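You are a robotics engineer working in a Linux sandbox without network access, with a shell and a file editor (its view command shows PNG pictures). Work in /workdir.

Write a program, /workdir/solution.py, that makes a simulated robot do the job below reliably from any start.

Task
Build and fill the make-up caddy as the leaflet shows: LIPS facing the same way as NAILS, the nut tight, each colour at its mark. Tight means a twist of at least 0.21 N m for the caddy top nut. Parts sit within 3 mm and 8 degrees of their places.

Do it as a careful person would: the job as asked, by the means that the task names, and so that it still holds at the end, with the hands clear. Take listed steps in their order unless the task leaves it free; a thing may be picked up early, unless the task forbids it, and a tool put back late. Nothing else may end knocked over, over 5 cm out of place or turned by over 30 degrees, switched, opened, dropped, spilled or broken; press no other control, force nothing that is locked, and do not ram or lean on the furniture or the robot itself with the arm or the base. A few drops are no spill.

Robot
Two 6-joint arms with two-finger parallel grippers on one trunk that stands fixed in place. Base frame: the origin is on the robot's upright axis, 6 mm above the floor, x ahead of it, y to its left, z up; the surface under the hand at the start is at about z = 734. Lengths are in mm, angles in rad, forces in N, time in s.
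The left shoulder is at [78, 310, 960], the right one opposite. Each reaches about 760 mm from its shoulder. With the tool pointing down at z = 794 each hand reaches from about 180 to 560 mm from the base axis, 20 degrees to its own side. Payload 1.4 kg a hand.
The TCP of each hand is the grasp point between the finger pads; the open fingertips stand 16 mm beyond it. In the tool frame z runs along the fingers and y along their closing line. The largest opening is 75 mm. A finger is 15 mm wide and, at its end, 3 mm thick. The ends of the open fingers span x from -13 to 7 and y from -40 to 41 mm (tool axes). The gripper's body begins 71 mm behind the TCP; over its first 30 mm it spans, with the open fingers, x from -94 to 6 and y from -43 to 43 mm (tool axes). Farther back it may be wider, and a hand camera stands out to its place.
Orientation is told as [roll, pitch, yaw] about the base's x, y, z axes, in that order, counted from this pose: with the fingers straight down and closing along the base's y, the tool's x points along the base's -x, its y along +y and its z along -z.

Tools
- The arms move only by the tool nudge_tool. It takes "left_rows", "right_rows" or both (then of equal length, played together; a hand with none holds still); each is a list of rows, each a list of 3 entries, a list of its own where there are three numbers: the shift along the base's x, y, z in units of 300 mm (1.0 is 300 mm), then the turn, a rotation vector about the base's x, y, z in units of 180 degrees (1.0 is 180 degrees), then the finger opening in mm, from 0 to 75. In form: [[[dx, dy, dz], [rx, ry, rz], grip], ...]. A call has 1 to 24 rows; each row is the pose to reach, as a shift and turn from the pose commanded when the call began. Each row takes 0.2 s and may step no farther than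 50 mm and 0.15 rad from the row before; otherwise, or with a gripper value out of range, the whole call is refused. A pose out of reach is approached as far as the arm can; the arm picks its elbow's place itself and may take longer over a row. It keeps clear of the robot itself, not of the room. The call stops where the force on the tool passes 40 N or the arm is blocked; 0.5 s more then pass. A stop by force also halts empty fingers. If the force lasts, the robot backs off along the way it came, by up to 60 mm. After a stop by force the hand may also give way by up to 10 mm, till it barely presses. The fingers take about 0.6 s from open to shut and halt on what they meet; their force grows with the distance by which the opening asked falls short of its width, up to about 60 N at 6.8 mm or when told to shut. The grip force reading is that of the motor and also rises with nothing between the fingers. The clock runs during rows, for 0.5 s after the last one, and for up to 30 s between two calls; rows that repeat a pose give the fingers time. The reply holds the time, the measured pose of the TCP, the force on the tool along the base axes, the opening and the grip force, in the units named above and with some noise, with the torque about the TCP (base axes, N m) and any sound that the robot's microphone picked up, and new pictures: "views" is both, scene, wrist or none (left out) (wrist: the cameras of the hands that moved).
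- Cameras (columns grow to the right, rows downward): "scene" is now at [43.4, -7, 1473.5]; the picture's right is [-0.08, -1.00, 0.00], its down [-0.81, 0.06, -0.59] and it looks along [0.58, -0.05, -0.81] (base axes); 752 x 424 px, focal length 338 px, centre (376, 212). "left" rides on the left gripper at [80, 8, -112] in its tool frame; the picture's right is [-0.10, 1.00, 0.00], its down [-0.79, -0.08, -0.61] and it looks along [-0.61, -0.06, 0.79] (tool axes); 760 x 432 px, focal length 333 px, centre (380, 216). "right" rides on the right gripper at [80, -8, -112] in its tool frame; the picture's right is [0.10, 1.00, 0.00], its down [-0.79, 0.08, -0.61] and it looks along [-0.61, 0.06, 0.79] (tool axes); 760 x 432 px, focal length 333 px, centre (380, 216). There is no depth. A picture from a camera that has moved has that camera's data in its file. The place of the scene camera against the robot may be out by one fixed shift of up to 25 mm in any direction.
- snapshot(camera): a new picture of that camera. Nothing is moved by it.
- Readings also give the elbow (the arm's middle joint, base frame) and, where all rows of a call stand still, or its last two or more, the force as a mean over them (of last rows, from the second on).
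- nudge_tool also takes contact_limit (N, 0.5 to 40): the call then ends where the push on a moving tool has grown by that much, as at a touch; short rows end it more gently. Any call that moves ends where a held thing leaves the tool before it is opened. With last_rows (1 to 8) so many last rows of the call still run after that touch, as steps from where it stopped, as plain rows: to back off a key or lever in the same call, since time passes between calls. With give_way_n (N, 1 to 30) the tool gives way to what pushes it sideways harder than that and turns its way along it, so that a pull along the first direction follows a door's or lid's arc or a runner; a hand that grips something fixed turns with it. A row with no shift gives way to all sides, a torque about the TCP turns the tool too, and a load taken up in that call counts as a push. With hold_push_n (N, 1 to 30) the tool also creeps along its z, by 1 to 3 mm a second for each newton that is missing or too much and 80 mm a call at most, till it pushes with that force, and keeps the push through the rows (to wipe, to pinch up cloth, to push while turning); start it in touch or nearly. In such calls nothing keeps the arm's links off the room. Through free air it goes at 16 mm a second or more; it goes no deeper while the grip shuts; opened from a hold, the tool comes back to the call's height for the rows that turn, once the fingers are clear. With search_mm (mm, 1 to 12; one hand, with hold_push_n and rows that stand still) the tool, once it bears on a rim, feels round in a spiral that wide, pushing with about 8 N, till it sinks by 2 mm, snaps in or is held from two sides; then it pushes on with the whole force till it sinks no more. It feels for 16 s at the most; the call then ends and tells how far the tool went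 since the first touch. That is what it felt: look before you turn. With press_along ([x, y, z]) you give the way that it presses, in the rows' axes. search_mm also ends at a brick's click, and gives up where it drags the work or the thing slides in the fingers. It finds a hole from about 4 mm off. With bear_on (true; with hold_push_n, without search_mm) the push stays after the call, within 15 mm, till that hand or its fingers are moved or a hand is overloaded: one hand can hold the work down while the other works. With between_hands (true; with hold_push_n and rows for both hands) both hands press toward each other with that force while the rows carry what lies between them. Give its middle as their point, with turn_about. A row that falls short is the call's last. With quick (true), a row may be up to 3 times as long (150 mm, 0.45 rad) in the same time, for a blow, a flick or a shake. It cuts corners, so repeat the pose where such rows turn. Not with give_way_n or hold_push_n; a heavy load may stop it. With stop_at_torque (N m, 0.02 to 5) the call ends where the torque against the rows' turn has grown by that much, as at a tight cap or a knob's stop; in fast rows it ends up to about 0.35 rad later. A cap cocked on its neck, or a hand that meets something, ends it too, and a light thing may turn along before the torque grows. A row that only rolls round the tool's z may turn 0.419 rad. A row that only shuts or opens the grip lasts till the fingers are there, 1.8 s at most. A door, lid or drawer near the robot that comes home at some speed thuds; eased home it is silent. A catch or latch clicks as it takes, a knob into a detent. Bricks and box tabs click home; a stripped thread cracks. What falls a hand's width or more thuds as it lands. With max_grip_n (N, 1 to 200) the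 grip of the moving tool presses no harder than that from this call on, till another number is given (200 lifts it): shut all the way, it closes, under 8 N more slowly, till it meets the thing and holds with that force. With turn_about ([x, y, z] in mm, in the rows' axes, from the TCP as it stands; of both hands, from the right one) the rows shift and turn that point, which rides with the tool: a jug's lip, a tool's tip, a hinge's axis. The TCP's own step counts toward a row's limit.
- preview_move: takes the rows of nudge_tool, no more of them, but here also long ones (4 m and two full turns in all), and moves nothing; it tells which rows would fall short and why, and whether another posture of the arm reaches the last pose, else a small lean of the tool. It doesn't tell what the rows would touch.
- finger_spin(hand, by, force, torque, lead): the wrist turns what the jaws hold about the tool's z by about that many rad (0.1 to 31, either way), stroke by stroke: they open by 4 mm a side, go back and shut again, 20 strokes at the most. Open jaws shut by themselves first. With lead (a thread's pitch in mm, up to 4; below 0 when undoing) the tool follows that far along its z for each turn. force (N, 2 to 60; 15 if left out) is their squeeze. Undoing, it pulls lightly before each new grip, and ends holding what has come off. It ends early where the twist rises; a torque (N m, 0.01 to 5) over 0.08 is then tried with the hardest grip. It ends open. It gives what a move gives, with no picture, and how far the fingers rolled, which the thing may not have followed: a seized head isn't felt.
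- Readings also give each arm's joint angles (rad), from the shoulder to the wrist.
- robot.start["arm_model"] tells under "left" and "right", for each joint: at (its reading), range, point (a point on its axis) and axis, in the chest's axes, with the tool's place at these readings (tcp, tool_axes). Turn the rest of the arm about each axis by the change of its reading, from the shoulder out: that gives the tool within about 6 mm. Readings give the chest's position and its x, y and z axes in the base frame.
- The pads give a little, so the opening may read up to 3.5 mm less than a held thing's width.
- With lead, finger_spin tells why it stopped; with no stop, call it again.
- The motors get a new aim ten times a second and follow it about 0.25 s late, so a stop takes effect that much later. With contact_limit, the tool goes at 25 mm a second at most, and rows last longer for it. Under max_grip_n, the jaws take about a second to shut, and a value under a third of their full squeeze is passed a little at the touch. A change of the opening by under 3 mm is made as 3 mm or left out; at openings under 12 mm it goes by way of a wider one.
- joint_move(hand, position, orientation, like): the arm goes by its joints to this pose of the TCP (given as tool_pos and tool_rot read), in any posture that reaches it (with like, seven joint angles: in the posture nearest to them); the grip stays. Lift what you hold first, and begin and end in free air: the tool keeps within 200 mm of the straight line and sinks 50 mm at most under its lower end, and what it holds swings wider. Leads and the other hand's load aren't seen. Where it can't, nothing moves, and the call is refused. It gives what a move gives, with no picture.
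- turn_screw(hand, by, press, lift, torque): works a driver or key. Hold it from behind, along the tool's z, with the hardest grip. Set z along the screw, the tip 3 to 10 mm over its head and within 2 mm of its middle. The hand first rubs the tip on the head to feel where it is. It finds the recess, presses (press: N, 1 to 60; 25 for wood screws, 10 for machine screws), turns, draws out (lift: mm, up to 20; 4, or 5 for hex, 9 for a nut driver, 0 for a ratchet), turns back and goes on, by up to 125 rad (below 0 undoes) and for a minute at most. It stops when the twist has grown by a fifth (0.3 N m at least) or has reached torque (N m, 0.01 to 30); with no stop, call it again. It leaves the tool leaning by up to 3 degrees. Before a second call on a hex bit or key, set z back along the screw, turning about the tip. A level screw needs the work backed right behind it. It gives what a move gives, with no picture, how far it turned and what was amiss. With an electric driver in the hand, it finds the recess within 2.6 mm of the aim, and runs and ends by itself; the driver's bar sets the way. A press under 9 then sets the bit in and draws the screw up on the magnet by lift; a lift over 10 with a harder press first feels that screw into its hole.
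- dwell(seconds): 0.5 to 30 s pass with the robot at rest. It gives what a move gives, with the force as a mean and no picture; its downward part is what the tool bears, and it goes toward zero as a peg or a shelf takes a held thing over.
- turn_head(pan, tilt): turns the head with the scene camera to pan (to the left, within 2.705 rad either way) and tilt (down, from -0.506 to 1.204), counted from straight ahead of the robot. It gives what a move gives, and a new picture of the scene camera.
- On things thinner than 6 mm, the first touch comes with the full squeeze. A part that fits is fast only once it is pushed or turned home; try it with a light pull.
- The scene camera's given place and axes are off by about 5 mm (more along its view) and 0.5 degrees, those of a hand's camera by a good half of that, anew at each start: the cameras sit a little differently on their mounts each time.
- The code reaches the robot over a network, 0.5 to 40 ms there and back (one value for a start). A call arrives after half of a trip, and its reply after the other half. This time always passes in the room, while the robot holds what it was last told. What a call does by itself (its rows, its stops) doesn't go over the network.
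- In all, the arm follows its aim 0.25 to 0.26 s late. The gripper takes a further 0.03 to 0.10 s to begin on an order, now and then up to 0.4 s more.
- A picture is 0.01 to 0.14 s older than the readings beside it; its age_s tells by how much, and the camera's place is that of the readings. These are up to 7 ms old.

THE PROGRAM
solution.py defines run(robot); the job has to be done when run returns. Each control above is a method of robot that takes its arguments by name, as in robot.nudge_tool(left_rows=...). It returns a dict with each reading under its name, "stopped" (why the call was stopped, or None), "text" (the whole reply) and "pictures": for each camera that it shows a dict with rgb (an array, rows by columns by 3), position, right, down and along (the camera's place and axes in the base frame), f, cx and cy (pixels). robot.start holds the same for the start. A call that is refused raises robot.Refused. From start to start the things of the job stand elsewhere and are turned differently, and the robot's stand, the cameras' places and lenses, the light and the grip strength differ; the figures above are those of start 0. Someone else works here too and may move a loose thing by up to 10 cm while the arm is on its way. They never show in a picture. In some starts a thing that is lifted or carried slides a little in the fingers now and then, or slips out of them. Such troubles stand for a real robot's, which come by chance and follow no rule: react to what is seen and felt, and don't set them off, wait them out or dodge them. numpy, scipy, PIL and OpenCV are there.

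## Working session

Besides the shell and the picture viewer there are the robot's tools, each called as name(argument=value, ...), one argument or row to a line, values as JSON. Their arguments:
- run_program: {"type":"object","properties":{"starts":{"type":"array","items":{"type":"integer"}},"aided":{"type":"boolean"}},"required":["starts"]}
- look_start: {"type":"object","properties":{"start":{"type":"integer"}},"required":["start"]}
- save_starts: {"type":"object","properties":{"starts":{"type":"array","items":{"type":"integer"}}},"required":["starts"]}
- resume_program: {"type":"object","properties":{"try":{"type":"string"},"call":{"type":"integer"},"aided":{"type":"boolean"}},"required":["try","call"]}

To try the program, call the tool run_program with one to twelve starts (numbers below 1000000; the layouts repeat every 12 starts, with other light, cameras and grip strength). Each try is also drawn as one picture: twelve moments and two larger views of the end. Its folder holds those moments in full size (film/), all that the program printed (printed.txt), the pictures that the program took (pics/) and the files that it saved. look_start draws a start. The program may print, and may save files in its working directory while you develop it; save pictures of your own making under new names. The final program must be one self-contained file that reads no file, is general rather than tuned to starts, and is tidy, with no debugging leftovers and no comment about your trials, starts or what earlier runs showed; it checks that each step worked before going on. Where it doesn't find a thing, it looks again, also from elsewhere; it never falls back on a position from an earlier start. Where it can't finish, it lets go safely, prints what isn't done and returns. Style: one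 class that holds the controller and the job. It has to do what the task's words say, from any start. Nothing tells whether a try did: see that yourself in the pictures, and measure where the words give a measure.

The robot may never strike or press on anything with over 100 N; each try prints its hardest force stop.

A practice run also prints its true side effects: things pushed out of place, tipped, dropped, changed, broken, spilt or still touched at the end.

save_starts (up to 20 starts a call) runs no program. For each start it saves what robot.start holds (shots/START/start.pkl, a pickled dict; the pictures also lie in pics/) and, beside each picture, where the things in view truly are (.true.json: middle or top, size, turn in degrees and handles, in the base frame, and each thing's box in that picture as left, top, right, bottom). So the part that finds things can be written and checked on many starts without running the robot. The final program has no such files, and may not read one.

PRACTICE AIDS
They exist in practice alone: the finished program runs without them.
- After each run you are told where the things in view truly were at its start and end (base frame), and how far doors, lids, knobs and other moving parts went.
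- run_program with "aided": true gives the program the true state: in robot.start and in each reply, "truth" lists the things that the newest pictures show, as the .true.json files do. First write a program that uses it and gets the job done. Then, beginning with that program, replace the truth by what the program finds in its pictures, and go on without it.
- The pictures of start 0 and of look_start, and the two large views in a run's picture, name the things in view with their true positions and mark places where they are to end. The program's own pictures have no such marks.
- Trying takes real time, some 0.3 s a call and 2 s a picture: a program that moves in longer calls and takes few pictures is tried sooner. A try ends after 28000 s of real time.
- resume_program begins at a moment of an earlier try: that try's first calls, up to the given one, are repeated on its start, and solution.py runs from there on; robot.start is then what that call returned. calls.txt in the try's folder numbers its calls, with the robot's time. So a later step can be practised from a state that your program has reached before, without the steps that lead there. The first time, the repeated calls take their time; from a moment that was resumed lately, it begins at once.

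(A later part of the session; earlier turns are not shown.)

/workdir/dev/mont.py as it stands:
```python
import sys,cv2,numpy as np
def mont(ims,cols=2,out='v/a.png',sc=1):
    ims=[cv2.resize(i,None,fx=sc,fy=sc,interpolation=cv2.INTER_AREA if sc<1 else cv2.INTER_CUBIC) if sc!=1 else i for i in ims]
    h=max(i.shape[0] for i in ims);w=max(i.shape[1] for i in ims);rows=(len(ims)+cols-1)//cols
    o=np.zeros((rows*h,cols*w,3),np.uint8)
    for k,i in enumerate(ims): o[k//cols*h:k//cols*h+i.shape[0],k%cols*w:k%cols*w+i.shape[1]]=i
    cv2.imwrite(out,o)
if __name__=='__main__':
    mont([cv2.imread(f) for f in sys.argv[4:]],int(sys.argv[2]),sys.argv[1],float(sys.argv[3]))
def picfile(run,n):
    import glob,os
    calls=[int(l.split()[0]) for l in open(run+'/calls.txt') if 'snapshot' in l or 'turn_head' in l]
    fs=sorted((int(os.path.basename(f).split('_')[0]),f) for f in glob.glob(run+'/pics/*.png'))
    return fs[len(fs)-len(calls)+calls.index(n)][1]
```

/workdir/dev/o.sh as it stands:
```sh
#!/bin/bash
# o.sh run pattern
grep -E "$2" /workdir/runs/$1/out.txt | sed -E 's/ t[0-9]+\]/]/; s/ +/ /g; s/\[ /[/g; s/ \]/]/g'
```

```bash
cd /workdir/dev; rm -f ba?.pkl; cat ov.py rp.py t8.py; ls /workdir /workdir/runs
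```

```text
"""ov.py RUN cols scale n1 n2 ... : overlays of fits (green good, red bad); n may be n:x0,y0,x1,y1"""
import sys,glob,pickle,cv2,numpy as np;sys.path.insert(0,'dev')
from mont import mont,picfile
import os
if os.path.exists("v/a.png"): os.remove("v/a.png")
ims=[];C={}
for a in sys.argv[4:]:
    r=sys.argv[1]
    if '/' in a: r,a=a.split('/')
    run=glob.glob(f'runs/{r}' if '_' in r else f'runs/{r}_*')[0]
    if run not in C: C={run:pickle.load(open(run+'/log.pkl','rb'))[0]}
    n,*crop=a.split(':');n=int(n);im=cv2.imread(picfile(run,n));k=2;im=cv2.resize(im,None,fx=k,fy=k,interpolation=cv2.INTER_CUBIC)
    for e in C[run]:
        if e[0]=='fit' and e[1]==n:
            for p in e[4]: cv2.circle(im,tuple(int(x) for x in (p+.5)*k),1,(0,255,0) if e[3] and e[3]>.5 else (255,0,255),-1)
    if crop: x0,y0,x1,y1=[int(x)*k for x in crop[0].split(',')];im=im[y0:y1,x0:x1].copy()
    cv2.putText(im,f'{run[5:]} {n}',(5,30),0,1,(0,0,255),2);ims.append(im)
mont(ims,int(sys.argv[2]),'v/a.png',float(sys.argv[3])/2)
"""offline replay helpers: from rp import *; d,view=restore('009_start0',21); view=advance(d,23)"""
import sys,glob,json,io,os;sys.path.insert(0,'/workdir/dev')
os.environ['OMP_NUM_THREADS']='1';os.environ['OPENBLAS_NUM_THREADS']='1'
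os.system('cd /workdir; cat dev/src/p[0-9].py dev/src/wrap.py > /tmp/all%d.py'%os.getpid())
exec(compile(open('/tmp/all%d.py'%os.getpid()).read().replace("OUT = open('out.txt', 'w', buffering=1)","OUT = sys.stdout"),'/tmp/all%d.py'%os.getpid(),'exec'))
from mont import mont,picfile
SH=dict(base=base_shape(),tray=tray_shape(),divider=divider_shape(),tier=tier_shape(),nut=nut_shape(),lipstick=lipstick_shape(),varnish=varnish_shape())
@lru_cache(2)
def load(run): return pickle.load(open(f'/workdir/runs/{run}/log.pkl','rb'))
def pics(run): return {e[1]:e for e in load(run)[0] if e[0]=='pic'}
def mk(run,st,n,quiet):
    d=Dev.__new__(Dev);d.__dict__.update(copy.deepcopy(st));d.events=[];d.robot=Record(n=n,t=0,truth=None);d.runname=run
    for t in d.things: t.shape=SH[t.kind]
    d.state=lambda:None
    if quiet: d.say=lambda *a:None
    return d
def getview(d,e):
    pic=dict(e[3],rgb=cv2.imread(picfile('/workdir/runs/'+d.runname,e[1]))[:,:,::-1]);d.robot.n=e[1];d.robot.pic=pic;d.robot.snapshot=lambda camera:{'pictures':{camera:pic}}
    return d.picture({'left':d.arms[0],'right':d.arms[1]}.get(e[2]))
def restore(run,n=None,quiet=False):
    if n is None: return mk(run,load(run)[0][-1][2],0,quiet)
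    e=pics(run)[n];d=mk(run,e[4],n,quiet);return d,getview(d,e)
def advance(d,n):
    e=pics(d.runname)[n]
    for k,name,a,r in load(d.runname)[1]:
        if d.robot.n<k<n: d.read(r,d.arms["right_rows" in a])
    for a,b in zip(d.arms,e[4]['arms']): a.command=b.command;a.opening=b.opening
    return getview(d,e)
def truth(start):
    T={}
    for f in glob.glob(f'/workdir/shots/{start%12}/pics/*.true.json')+glob.glob(f'/workdir/runs/00[389]_start{start%12}/pics/*.true.json'):
        for t in json.load(open(f))['things']: T[t['name'],round(t['centre'][0]/8) if 'divider' in t['name'] else 0]=t
    return list(T.values())
def draw(d,view,things=None,k=2,crop=None,poses=()):
    im=cv2.resize(np.ascontiguousarray(d.robot.pic['rgb'][:,:,::-1]),None,fx=k,fy=k,interpolation=cv2.INTER_CUBIC)
    for t,P in [(t,d.relative(view.camera,t)) for t in (d.things if things is None else things) if t.found]+list(poses):
        for p in outline(view,t.shape,P,d.blockers(view,t)).pixels: cv2.circle(im,tuple(int(x) for x in (p+.5)*k),1,(0,255,0),-1)
    if crop: im=im[crop[1]*k:crop[3]*k,crop[0]*k:crop[2]*k]
    return im
from rp import *
def fake(s):
    st=pickle.load(open(f'/workdir/shots/{s}/start.pkl','rb'));d=CaddyBuilder(Record(start=st));T=truth(s);z=[t for t in T if 'base' in t['name']][0]['foot_top_z'][0];d.table.pose=shift(z=z)
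    def put(t,P): d.put(t,d.table,P,np.zeros((6,6)));t.found=t.known=True
    def P(t,h): return shift(*t['centre'][:2],z+h)@turn(Z,t['yaw']*DEG)
    g=lambda n:sorted([t for t in T if n in t['name']],key=lambda t:t['centre'][0])
    put(d.base,P(g('base')[0],0));D=P(g('divider')[0],6);put(d.trays[0],D@shift(40,110,-6));put(d.nut,D@shift(100,50));put(d.tier,P(g('tier')[0],18))
    for k,t in enumerate(d.dividers): put(t,D@shift(0,35*k))
    T0=truth(0);u=g('lipstick')[0];u0=[t for t in T0 if t['name']==u['name']][0];M=P(u,6)@inverse(P(u0,6))
    for t in d.lipsticks+d.varnishes: put(t,M@P([x for x in T0 if x['name'].startswith(t.colour)][0],6))
    put(d.trays[1],d.pose(d.lipsticks[-1])@shift(-1,30,-6));return d
if __name__=='__main__':
  for s in map(int,sys.argv[1:]):
    try: d=fake(s)
    except IndexError: print(s,'no truth');continue
    t=time.time();p=d.work_place();P=d.best_base_pose(p,d.list_steps());print(s,p,round(yaw_of(P)/DEG),round(wrap(yaw_of(P)-yaw_of(d.pose(d.base)))/DEG),'pick',*[f'{x:.0f}' for x in d.dbg[3]],'| all',*[f'{x:.0f}' for x in d.dbg[2]],f'{time.time()-t:.0f}s')
/workdir:
__pycache__
dev
pics
runs
shots
solution.py
start0
v

/workdir/runs:
002_start0
003_start2
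003_start3
003_start5
004_start0
005_start5
006_start1
006_start4
007_start4
008_start0
008_start1
009_start0
009_start1
009_start10
009_start4
009_start8
009_start9
010_start0
```

```bash
cd /workdir; dev/o.sh 010_start0 'TAKE|TOOK|ABOVE|NEAR|TOUCH|SHAKEN|DOWN|END|BASE' | cut -c1-170 | head -90; ls runs/010_start0 runs/010_start0/film
```

```text
[52] TAKE base right [533.3 -34.8 735.] yaw -16.2 tilt 0.1 tilt 50 [-0. -2.6 51.9]
[67] TOOK True 11.9 [0.4 0.9 1.5 0.1 0.9 -0.7]
[85] TAKE base left [318.5 28.7 735.] yaw -15.9 tilt 0.0 tilt 10 [-3.9 0. 103.3]
[94] TOOK True 11.9 [0.8 0.5 1.7 0.7 1.6 0.5]
[105] BASE [321.4 29.4 733.9] yaw -74.7 tilt 0.0
[105] TAKE divider left [469.3 283.3 739.9] yaw -92.7 tilt 0.2 tilt 10 [-15.9 0. 69.3]
[116] TOOK True 5.1 [0. 0.7 1.5 0.9 1.4 -1.6]
[121] ABOVE [3.3 5.6 55.7] [0.6 -0.7 -0.1] inhand [-0.7 -0. -1.1 0.1 -0.1 0.1]
[124] NEAR [-0.5 -0.6 25.9] [-0.1 -0.1 -0.1] inhand [-0.7 -0. -1.1 0.1 -0.1 0.1]
[126] NEAR [0.1 0.4 24.5] [-0. -0.1 0.3] inhand [-0.7 -0. -1.1 0.1 -0.1 0.1]
[128] TOUCH [1.3 0.9 18.3] [0.2 -0.4 0.2] inhand [-0.7 -0. -1.1 0.1 -0.1 0.1]
[130] SHAKEN [3.5 0.2 18.2] [0.3 -0.7 -0.] inhand [-0.7 -0. -1.1 0.1 -0.1 0.1]
[132] SHAKEN [3.7 0.1 18.2] [0.2 -0.6 -0.2] inhand [-0.7 -0. -1.1 0.1 -0.1 0.1]
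[136] END [3.7 0.2 17.8] [-0.5 0.4 -0.1]
[136] TAKE divider left [504.4 281.5 739.7] yaw -92.8 tilt 0.1 tilt 10 [-15.9 0. 69.3]
[147] TOOK True 5.1 [0. 0.8 1.3 1. 1.4 -1.6]
[152] ABOVE [1.2 -2.6 53.3] [-1.2 0.1 -0.4] inhand [0.3 -0.1 0.1 0. 0.1 0.1]
[155] NEAR [-0.6 -0.6 25.6] [-0.2 0.2 -0.2] inhand [0.3 -0.1 0.1 0. 0.1 0.1]
[157] NEAR [0.3 0.5 25.8] [0. 0.1 0.1] inhand [0.3 -0.1 0.1 0. 0.1 0.1]
[159] TOUCH [0.6 0.2 14.8] [0.1 0.1 0.1] inhand [0.3 -0.1 0.1 0. 0.1 0.1]
[162] DOWN [0.4 -0.3 5.2] [-0.3 0. -0.2] inhand [0.3 -0.1 0.1 0. 0.1 0.1]
[166] END [0.6 0. 5.3] [0.1 0.5 -0.6]
[166] TAKE divider left [539.5 279.7 739.8] yaw -92.8 tilt 0.1 tilt 25 [-0.4 -0. 66.3]
[180] TOOK True 5.1 [0.1 1. 1. 1.1 2. 1.6]
[186] ABOVE [0.4 -2.6 47.8] [-0.8 0.4 0.8] inhand [0.1 -0. 1.7 0.1 0.2 0.3]
[189] NEAR [-1.1 1.1 24.6] [-0.1 -0.1 0.] inhand [-0.1 -0. 2.5 0.1 0.3 0.2]
[191] NEAR [1.2 0.7 24.1] [0.1 0. 0.2] inhand [-0.2 -0.1 2.7 0.1 0.2 0.2]
[193] TOUCH [-1.6 0.7 16.4] [0.2 0.8 0.1] inhand [-0.3 -0.1 2.6 0.1 -0.7 0.1]
[195] SHAKEN [-3.1 0.3 16.] [0. 1.5 -0.] inhand [-0.4 -0. 2.5 0.1 -1.2 0.]
[198] DOWN [-3.4 0.1 4.] [0.1 0.9 0.2] inhand [-0.4 -0. 2.5 0.1 -1.2 0.]
[202] END [-4. 0.3 3.4] [0.1 -0.1 0.2]
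[202] TAKE divider left [574.6 278. 739.7] yaw -93.0 tilt 0.2 tilt 0 [-16. 0. 70.]
[211] TOOK True 5.1 [0.1 1.2 0.6 1.3 1.6 -1.5]
[216] ABOVE [-2.1 -0.7 47.5] [0.4 0.5 0.1] inhand [0.7 -0.2 -0.1 -0. 0.8 0.3]
[219] NEAR [1.7 -1.2 23.9] [0. -0.1 -0.2] inhand [0.7 -0.2 -0.1 -0.1 0.8 0.3]
[221] NEAR [0.9 -0.1 24.4] [-0.1 -0.2 -0.] inhand [0.7 -0.2 -0.1 -0.1 0.8 0.3]
[223] TOUCH [0.8 -0.2 19.7] [0. -0.3 -0.1] inhand [0.7 -0.2 -0.1 -0.1 0.8 0.3]
[225] SHAKEN [0.6 0.2 19.6] [0.2 -0.2 0.1] inhand [0.7 -0.2 -0.1 -0.1 0.8 0.3]
[227] SHAKEN [-0.4 0. 17.7] [0.1 0.2 0.1] inhand [0.7 -0.2 -0.1 -0.1 0.8 0.3]
[231] END [-5.1 -0. 14.] [-0.6 -0.6 -0.3]
[231] TAKE green varnish right [624. -324.9 739.3] yaw 84.1 tilt 0.4 tilt 25 [-1.8 3.1 59.3]
[245] TOOK True 15.4 [-0.1 1.1 0.9 0.7 1.3 -0.4]
[250] ABOVE [1.9 2.8 47.6] [1.2 -0.2 1.1] inhand [1.5 -0.1 3.5 -0.3 0.9 -0.5]
[253] NEAR [-1.5 1.1 17.9] [0.4 0.9 0.9] inhand [1.5 -0.1 3.5 -0.6 1.3 -1.4]
[255] NEAR [-2. -1.2 19.4] [-0.2 0.4 0.5] inhand [1.5 -0.2 3.5 -0.8 1.4 -1.8]
[257] TOUCH [1.6 0.1 12.9] [0.4 -0.3 -0.1] inhand [1.4 -0.2 3.7 -0.8 1.7 -1.5]
[259] SHAKEN [0.5 -1.2 8.6] [-0.5 -0.6 -0.] inhand [1.6 -0.2 3.3 -0.9 0.8 -1.6]
[262] DOWN [0.5 -1.4 0.8] [-0.3 0. 0.6] inhand [1.6 -0.2 3.2 -0.9 0.7 -2.]
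[266] END [-0.5 -0. 1.7] [-0.3 0.3 2.3]
[266] TAKE blue varnish right [620.1 -424.4 739.9] yaw 13.1 tilt 0.6 tilt 25 [-3.4 1.2 59.3]
[279] TOOK True 15.4 [-0.2 1.1 0.8 0.7 1.5 -0.1]
[285] ABOVE [-2.3 -2.6 34.9] [-0.3 0.1 0.3] inhand [1.3 0.1 -0.7 0.1 -0.3 0.6]
[288] NEAR [-2.5 -2. 20.7] [-0.4 0.5 0.] inhand [1.5 0.1 -0.8 0.3 -0.1 0.6]
[290] NEAR [-0.4 -2.3 15.4] [-0.6 -0.4 0.2] inhand [1.5 0.1 -0.9 0.1 -0.6 0.6]
[292] TOUCH [0.8 0.4 15.3] [0.1 -0.6 -0.1] inhand [1.6 0.1 -1. 0.2 -0.7 0.7]
[294] SHAKEN [1. 1.1 16.4] [0.4 -0.1 0.] inhand [1.7 0.1 -1. 0.3 -0.9 0.6]
[296] SHAKEN [1.8 0.3 13.7] [-0.1 -0.6 -0.3] inhand [1.8 0.2 -1.1 0.3 -1. 0.7]
[300] END [1.8 0.3 13.7] [-0.1 -0.6 -0.3]
[300] TAKE yellow varnish right [574.6 -273.3 739.8] yaw 76.0 tilt 0.4 tilt 20 [-2.9 2.4 59.6]
[312] TOOK True 15.1 [0. 1. 1.1 0.7 1.3 -0.6]
[317] ABOVE [0.9 -3.2 50.2] [-0.3 -0.9 0.6] inhand [0.9 0. -1.3 -0.3 0.5 -0.3]
[320] NEAR [-0.3 -1.2 23.4] [-0.3 0.3 -0.3] inhand [1.4 -0. -1.9 -0.1 0.5 -0.1]
[322] NEAR [-0.1 0. 20.7] [0.1 -0. -0.2] inhand [1.6 -0. -2. 0. 0.4 0.1]
[324] TOUCH [0.4 -0.9 14.] [0.1 0.1 -0.2] inhand [1.3 -0. -1.7 0.1 0.6 0.2]
[326] SHAKEN [-0.1 -0.2 10.] [0.3 0.5 -0.2] inhand [1. -0.1 -1.5 0.1 0.8 0.6]
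[329] DOWN [0.1 -0.4 1.6] [-0.1 -0.2 -0.4] inhand [1.1 -0.1 -1.6 0.1 0.6 0.6]
[333] END [-0.7 0.2 2.8] [-0.1 -0.2 -2.]
[333] TAKE teal varnish right [570.2 -373.7 740.9] yaw 8.2 tilt 0.1 tilt 20 [-3.5 1.3 59.6]
[344] TOOK True 15.4 [-0.1 0.9 1.2 0.6 1.6 0.1]
[350] ABOVE [0.7 -5.4 47.2] [-0.8 -0.8 -1.3] inhand [0.5 0.2 1.4 0.3 0. 1.7]
[353] NEAR [-3.1 3.2 18.2] [0.5 1.8 0.3] inhand [0.6 0.2 1.2 0.6 0.8 1.6]
[355] NEAR [0.9 0.6 21.8] [0.2 0. 0.1] inhand [0.5 0.3 1.3 0.6 0.9 1.7]
[357] TOUCH [2.7 -1.8 14.7] [-0.3 -0.2 0.4] inhand [0.6 0.3 1.2 0.6 0.8 1.5]
[359] SHAKEN [3.1 -1.9 14.8] [-0.4 -0.6 0.3] inhand [0.6 0.3 1.2 0.7 0.9 1.5]
[361] SHAKEN [4.1 -1.6 14.4] [-0.3 -0.8 0.] inhand [0.5 0.3 1.3 0.7 1. 1.8]
[365] END [4.1 -1.6 14.4] [-0.3 -0.8 0.]
runs/010_start0:
calls.txt
film
film.png
log.pkl
out.txt
pics
printed.txt
solution.py

runs/010_start0/film:
00_0s.png
01_18s.png
02_61s.png
03_87s.png
04_115s.png
05_147s.png
06_213s.png
07_268s.png
08_336s.png
09_419s.png
10_590s.png
11_690s.png
```

```bash
cd /workdir; python3 dev/ov.py 010_start0 2 1.0 149 155 159 198; ls runs/010_start0/pics | tr '\n' ' ' | sed 's/[0-9_a-z]*\.json//g' | cut -c1-1500
```

```text
 000_left.png  000_right.png  000_scene.png  003_scene.png  004_scene.png  009_right.png  011_right.png  013_right.png  015_right.png  018_right.png  020_right.png  024_right.png  027_right.png  029_right.png  034_left.png  037_left.png  039_left.png  041_left.png  043_left.png  046_left.png  049_left.png  052_left.png  054_left.png  057_left.png  059_left.png  061_left.png  067_right.png  074_right.png  081_right.png  104_right.png  109_left.png  111_left.png  114_left.png  128_left.png  132_left.png  136_left.png  140_left.png  142_left.png  144_left.png  147_left.png  150_left.png  152_left.png  155_left.png  157_left.png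  159_left.png  164_left.png  167_left.png  172_left.png  175_left.png  177_left.png  180_left.png  182_left.png  185_left.png  188_left.png  190_left.png  193_left.png  197_left.png  201_left.png  207_left.png  212_left.png  214_left.png  217_left.png  220_left.png  223_left.png  225_left.png  228_left.png  230_left.png  233_left.png  237_left.png  241_left.png  244_left.png  246_left.png  248_left.png  250_left.png  252_left.png  256_left.png  258_left.png  260_left.png  262_left.png  264_left.png  269_left.png  274_right.png  277_right.png  283_right.png  285_right.png  287_right.png  289_right.png  293_right.png  295_right.png  297_right.png  299_right.png  302_right.png  306_right.png  310_right.png  315_right.png  319_right.png  322_right.png  324_right.png  327_right.png  330_right.png  332_right.png  334_right.png  336_right.png  339_right.png  343Traceback (most recent call last):
  File "/workdir/dev/ov.py", line 12, in <module>
    n,*crop=a.split(':');n=int(n);im=cv2.imread(picfile(run,n));k=2;im=cv2.resize(im,None,fx=k,fy=k,interpolation=cv2.INTER_CUBIC)
                                                ~~~~~~~^^^^^^^
  File "/workdir/dev/mont.py", line 14, in picfile
    return fs[len(fs)-len(calls)+calls.index(n)][1]
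                                 ~~~~~~~~~~~^^^
ValueError: 149 is not in list
```

```bash
cd /workdir; python3 dev/ov.py 010_start0 2 1.0 155 198 227 231 361 365; dev/o.sh 010_start0 '^\[(227|231|296|300|361|365) ' | cut -c1-150
```

```text
[227] . l base q0.90 e0.90 p0.97 sh0.45 s0.7 d0.6 r0.1 
[227] . l divider q0.37 e0.37 p0.84 sh1.00 s1.0 d1.1 r0.8 BAD
[227] . l divider q0.32 e0.42 p0.98 sh0.63 s5.0 d0.8 r0.3 BAD
[227] . l divider q0.98 e0.98 p0.97 sh0.35 s0.7 d0.1 r0.1 
[227] . l divider q0.37 e0.37 p0.88 sh1.00 s1.2 d0.6 r0.4 BAD
[227] . l divider q0.32 e0.41 p0.98 sh0.63 s4.9 d0.8 r0.2 BAD
[227] SHAKEN [-0.4 0. 17.7] [0.1 0.2 0.1] inhand [0.7 -0.2 -0.1 -0.1 0.8 0.3]
[231] . l base q0.90 e0.90 p0.97 sh0.51 s1.0 d0.2 r0.1 
[231] . l divider q0.48 e0.49 p0.98 sh1.00 s0.8 d0.1 r0.1 BAD
[231] . l divider q0.42 e0.45 p0.98 sh0.55 s2.9 d0.7 r0.1 BAD
[231] . l divider q0.93 e0.97 p0.96 sh0.43 s3.0 d6.5 r1.1 
[231] . l divider q0.99 e0.99 p0.86 sh0.34 s0.5 d0.1 r0.0 
[231] . l divider q0.48 e0.49 p0.98 sh1.00 s0.8 d0.3 r0.2 BAD
[231] . l divider q0.41 e0.45 p0.98 sh0.57 s3.0 d0.7 r0.1 BAD
[231] END [-5.1 -0. 14.] [-0.6 -0.6 -0.3]
[231] TAKE green varnish right [624. -324.9 739.3] yaw 84.1 tilt 0.4 tilt 25 [-1.8 3.1 59.3]
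[296] . r base q0.77 e0.79 p0.60 sh0.17 s1.7 d1.1 r0.5 
[296] . r divider q0.21 e0.31 p0.97 sh0.49 s4.8 d1.2 r0.3 BAD
[296] . r blue varnish q0.83 e0.83 p0.81 sh0.62 s0.5 d0.1 r0.2 
[296] . r divider q0.87 e0.89 p0.99 sh0.47 s2.0 d0.2 r0.2 
[296] . r green varnish q0.82 e0.84 p0.60 sh0.33 s1.9 d0.4 r0.1 
[296] . r nut q0.90 e0.93 p0.92 sh0.55 s2.7 d0.6 r0.2 
[296] . r divider q0.18 e0.30 p0.98 sh0.48 s5.5 d1.3 r0.3 BAD
[296] SHAKEN [1.8 0.3 13.7] [-0.1 -0.6 -0.3] inhand [1.8 0.2 -1.1 0.3 -1. 0.7]
[300] . r base q0.76 e0.77 p0.60 sh0.19 s1.0 d0.9 r0.2 
[300] . r blue varnish q0.40 e0.72 p0.31 sh0.81 s4.6 d8.9 r4.9 BAD
[300] . r green varnish q0.76 e0.78 p0.66 sh0.63 s2.2 d0.3 r0.3 
[300] . r divider q0.90 e0.91 p0.99 sh0.50 s1.2 d0.1 r0.1 
[300] . r yellow varnish q0.79 e0.80 p0.94 sh0.82 s2.0 d0.8 r0.1 
[300] . r nut q0.97 e0.97 p0.85 sh0.97 s0.4 d0.1 r0.0 
[300] . r blue varnish q0.40 e0.74 p0.30 sh0.81 s4.7 d8.8 r5.7 BAD
[300] END [1.8 0.3 13.7] [-0.1 -0.6 -0.3]
[300] TAKE yellow varnish right [574.6 -273.3 739.8] yaw 76.0 tilt 0.4 tilt 20 [-2.9 2.4 59.6]
[361] . r base q0.75 e0.75 p0.60 sh0.20 s0.8 d0.4 r0.1 
[361] . r divider q0.97 e0.99 p0.98 sh0.45 s1.9 d0.3 r0.1 
[361] . r teal varnish q0.70 e0.70 p0.62 sh0.61 s0.5 d0.1 r0.3 
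[361] . r blue varnish q0.54 e0.76 p0.34 sh0.53 s0.9 d0.1 r0.1 
[361] . r divider q0.21 e0.24 p0.91 sh0.40 s2.3 d0.5 r0.2 BAD
[361] . r divider q0.21 e0.24 p0.91 sh0.40 s2.3 d0.5 r0.2 BAD
[361] SHAKEN [4.1 -1.6 14.4] [-0.3 -0.8 0.] inhand [0.5 0.3 1.3 0.7 1. 1.8]
[365] . r base q0.62 e0.63 p0.60 sh0.21 s1.2 d0.8 r0.2 
[365] . r teal varnish q0.08 e0.21 p0.47 sh1.00 s3.7 d6.8 r2.6 BAD
[365] . r blue varnish q0.76 e0.82 p0.50 sh0.71 s2.1 d0.3 r0.3 
[365] . r divider q0.08 e0.27 p0.87 sh0.40 s6.8 d1.4 r0.5 BAD
[365] . r divider q0.75 e0.78 p0.96 sh0.34 s2.9 d0.4 r0.2 
[365] . r nut q0.96 e0.96 p0.90 sh1.00 s0.7 d0.2 r0.4 
[365] . r teal varnish q0.08 e0.23 p0.43 sh0.99 s2.7 d5.7 r0.9 BAD
[365] . r divider q0.09 e0.09 p0.89 sh0.41 s1.1 d0.2 r0.1 BAD
[365] END [4.1 -1.6 14.4] [-0.3 -0.8 0.]
[365] cpu 52
```

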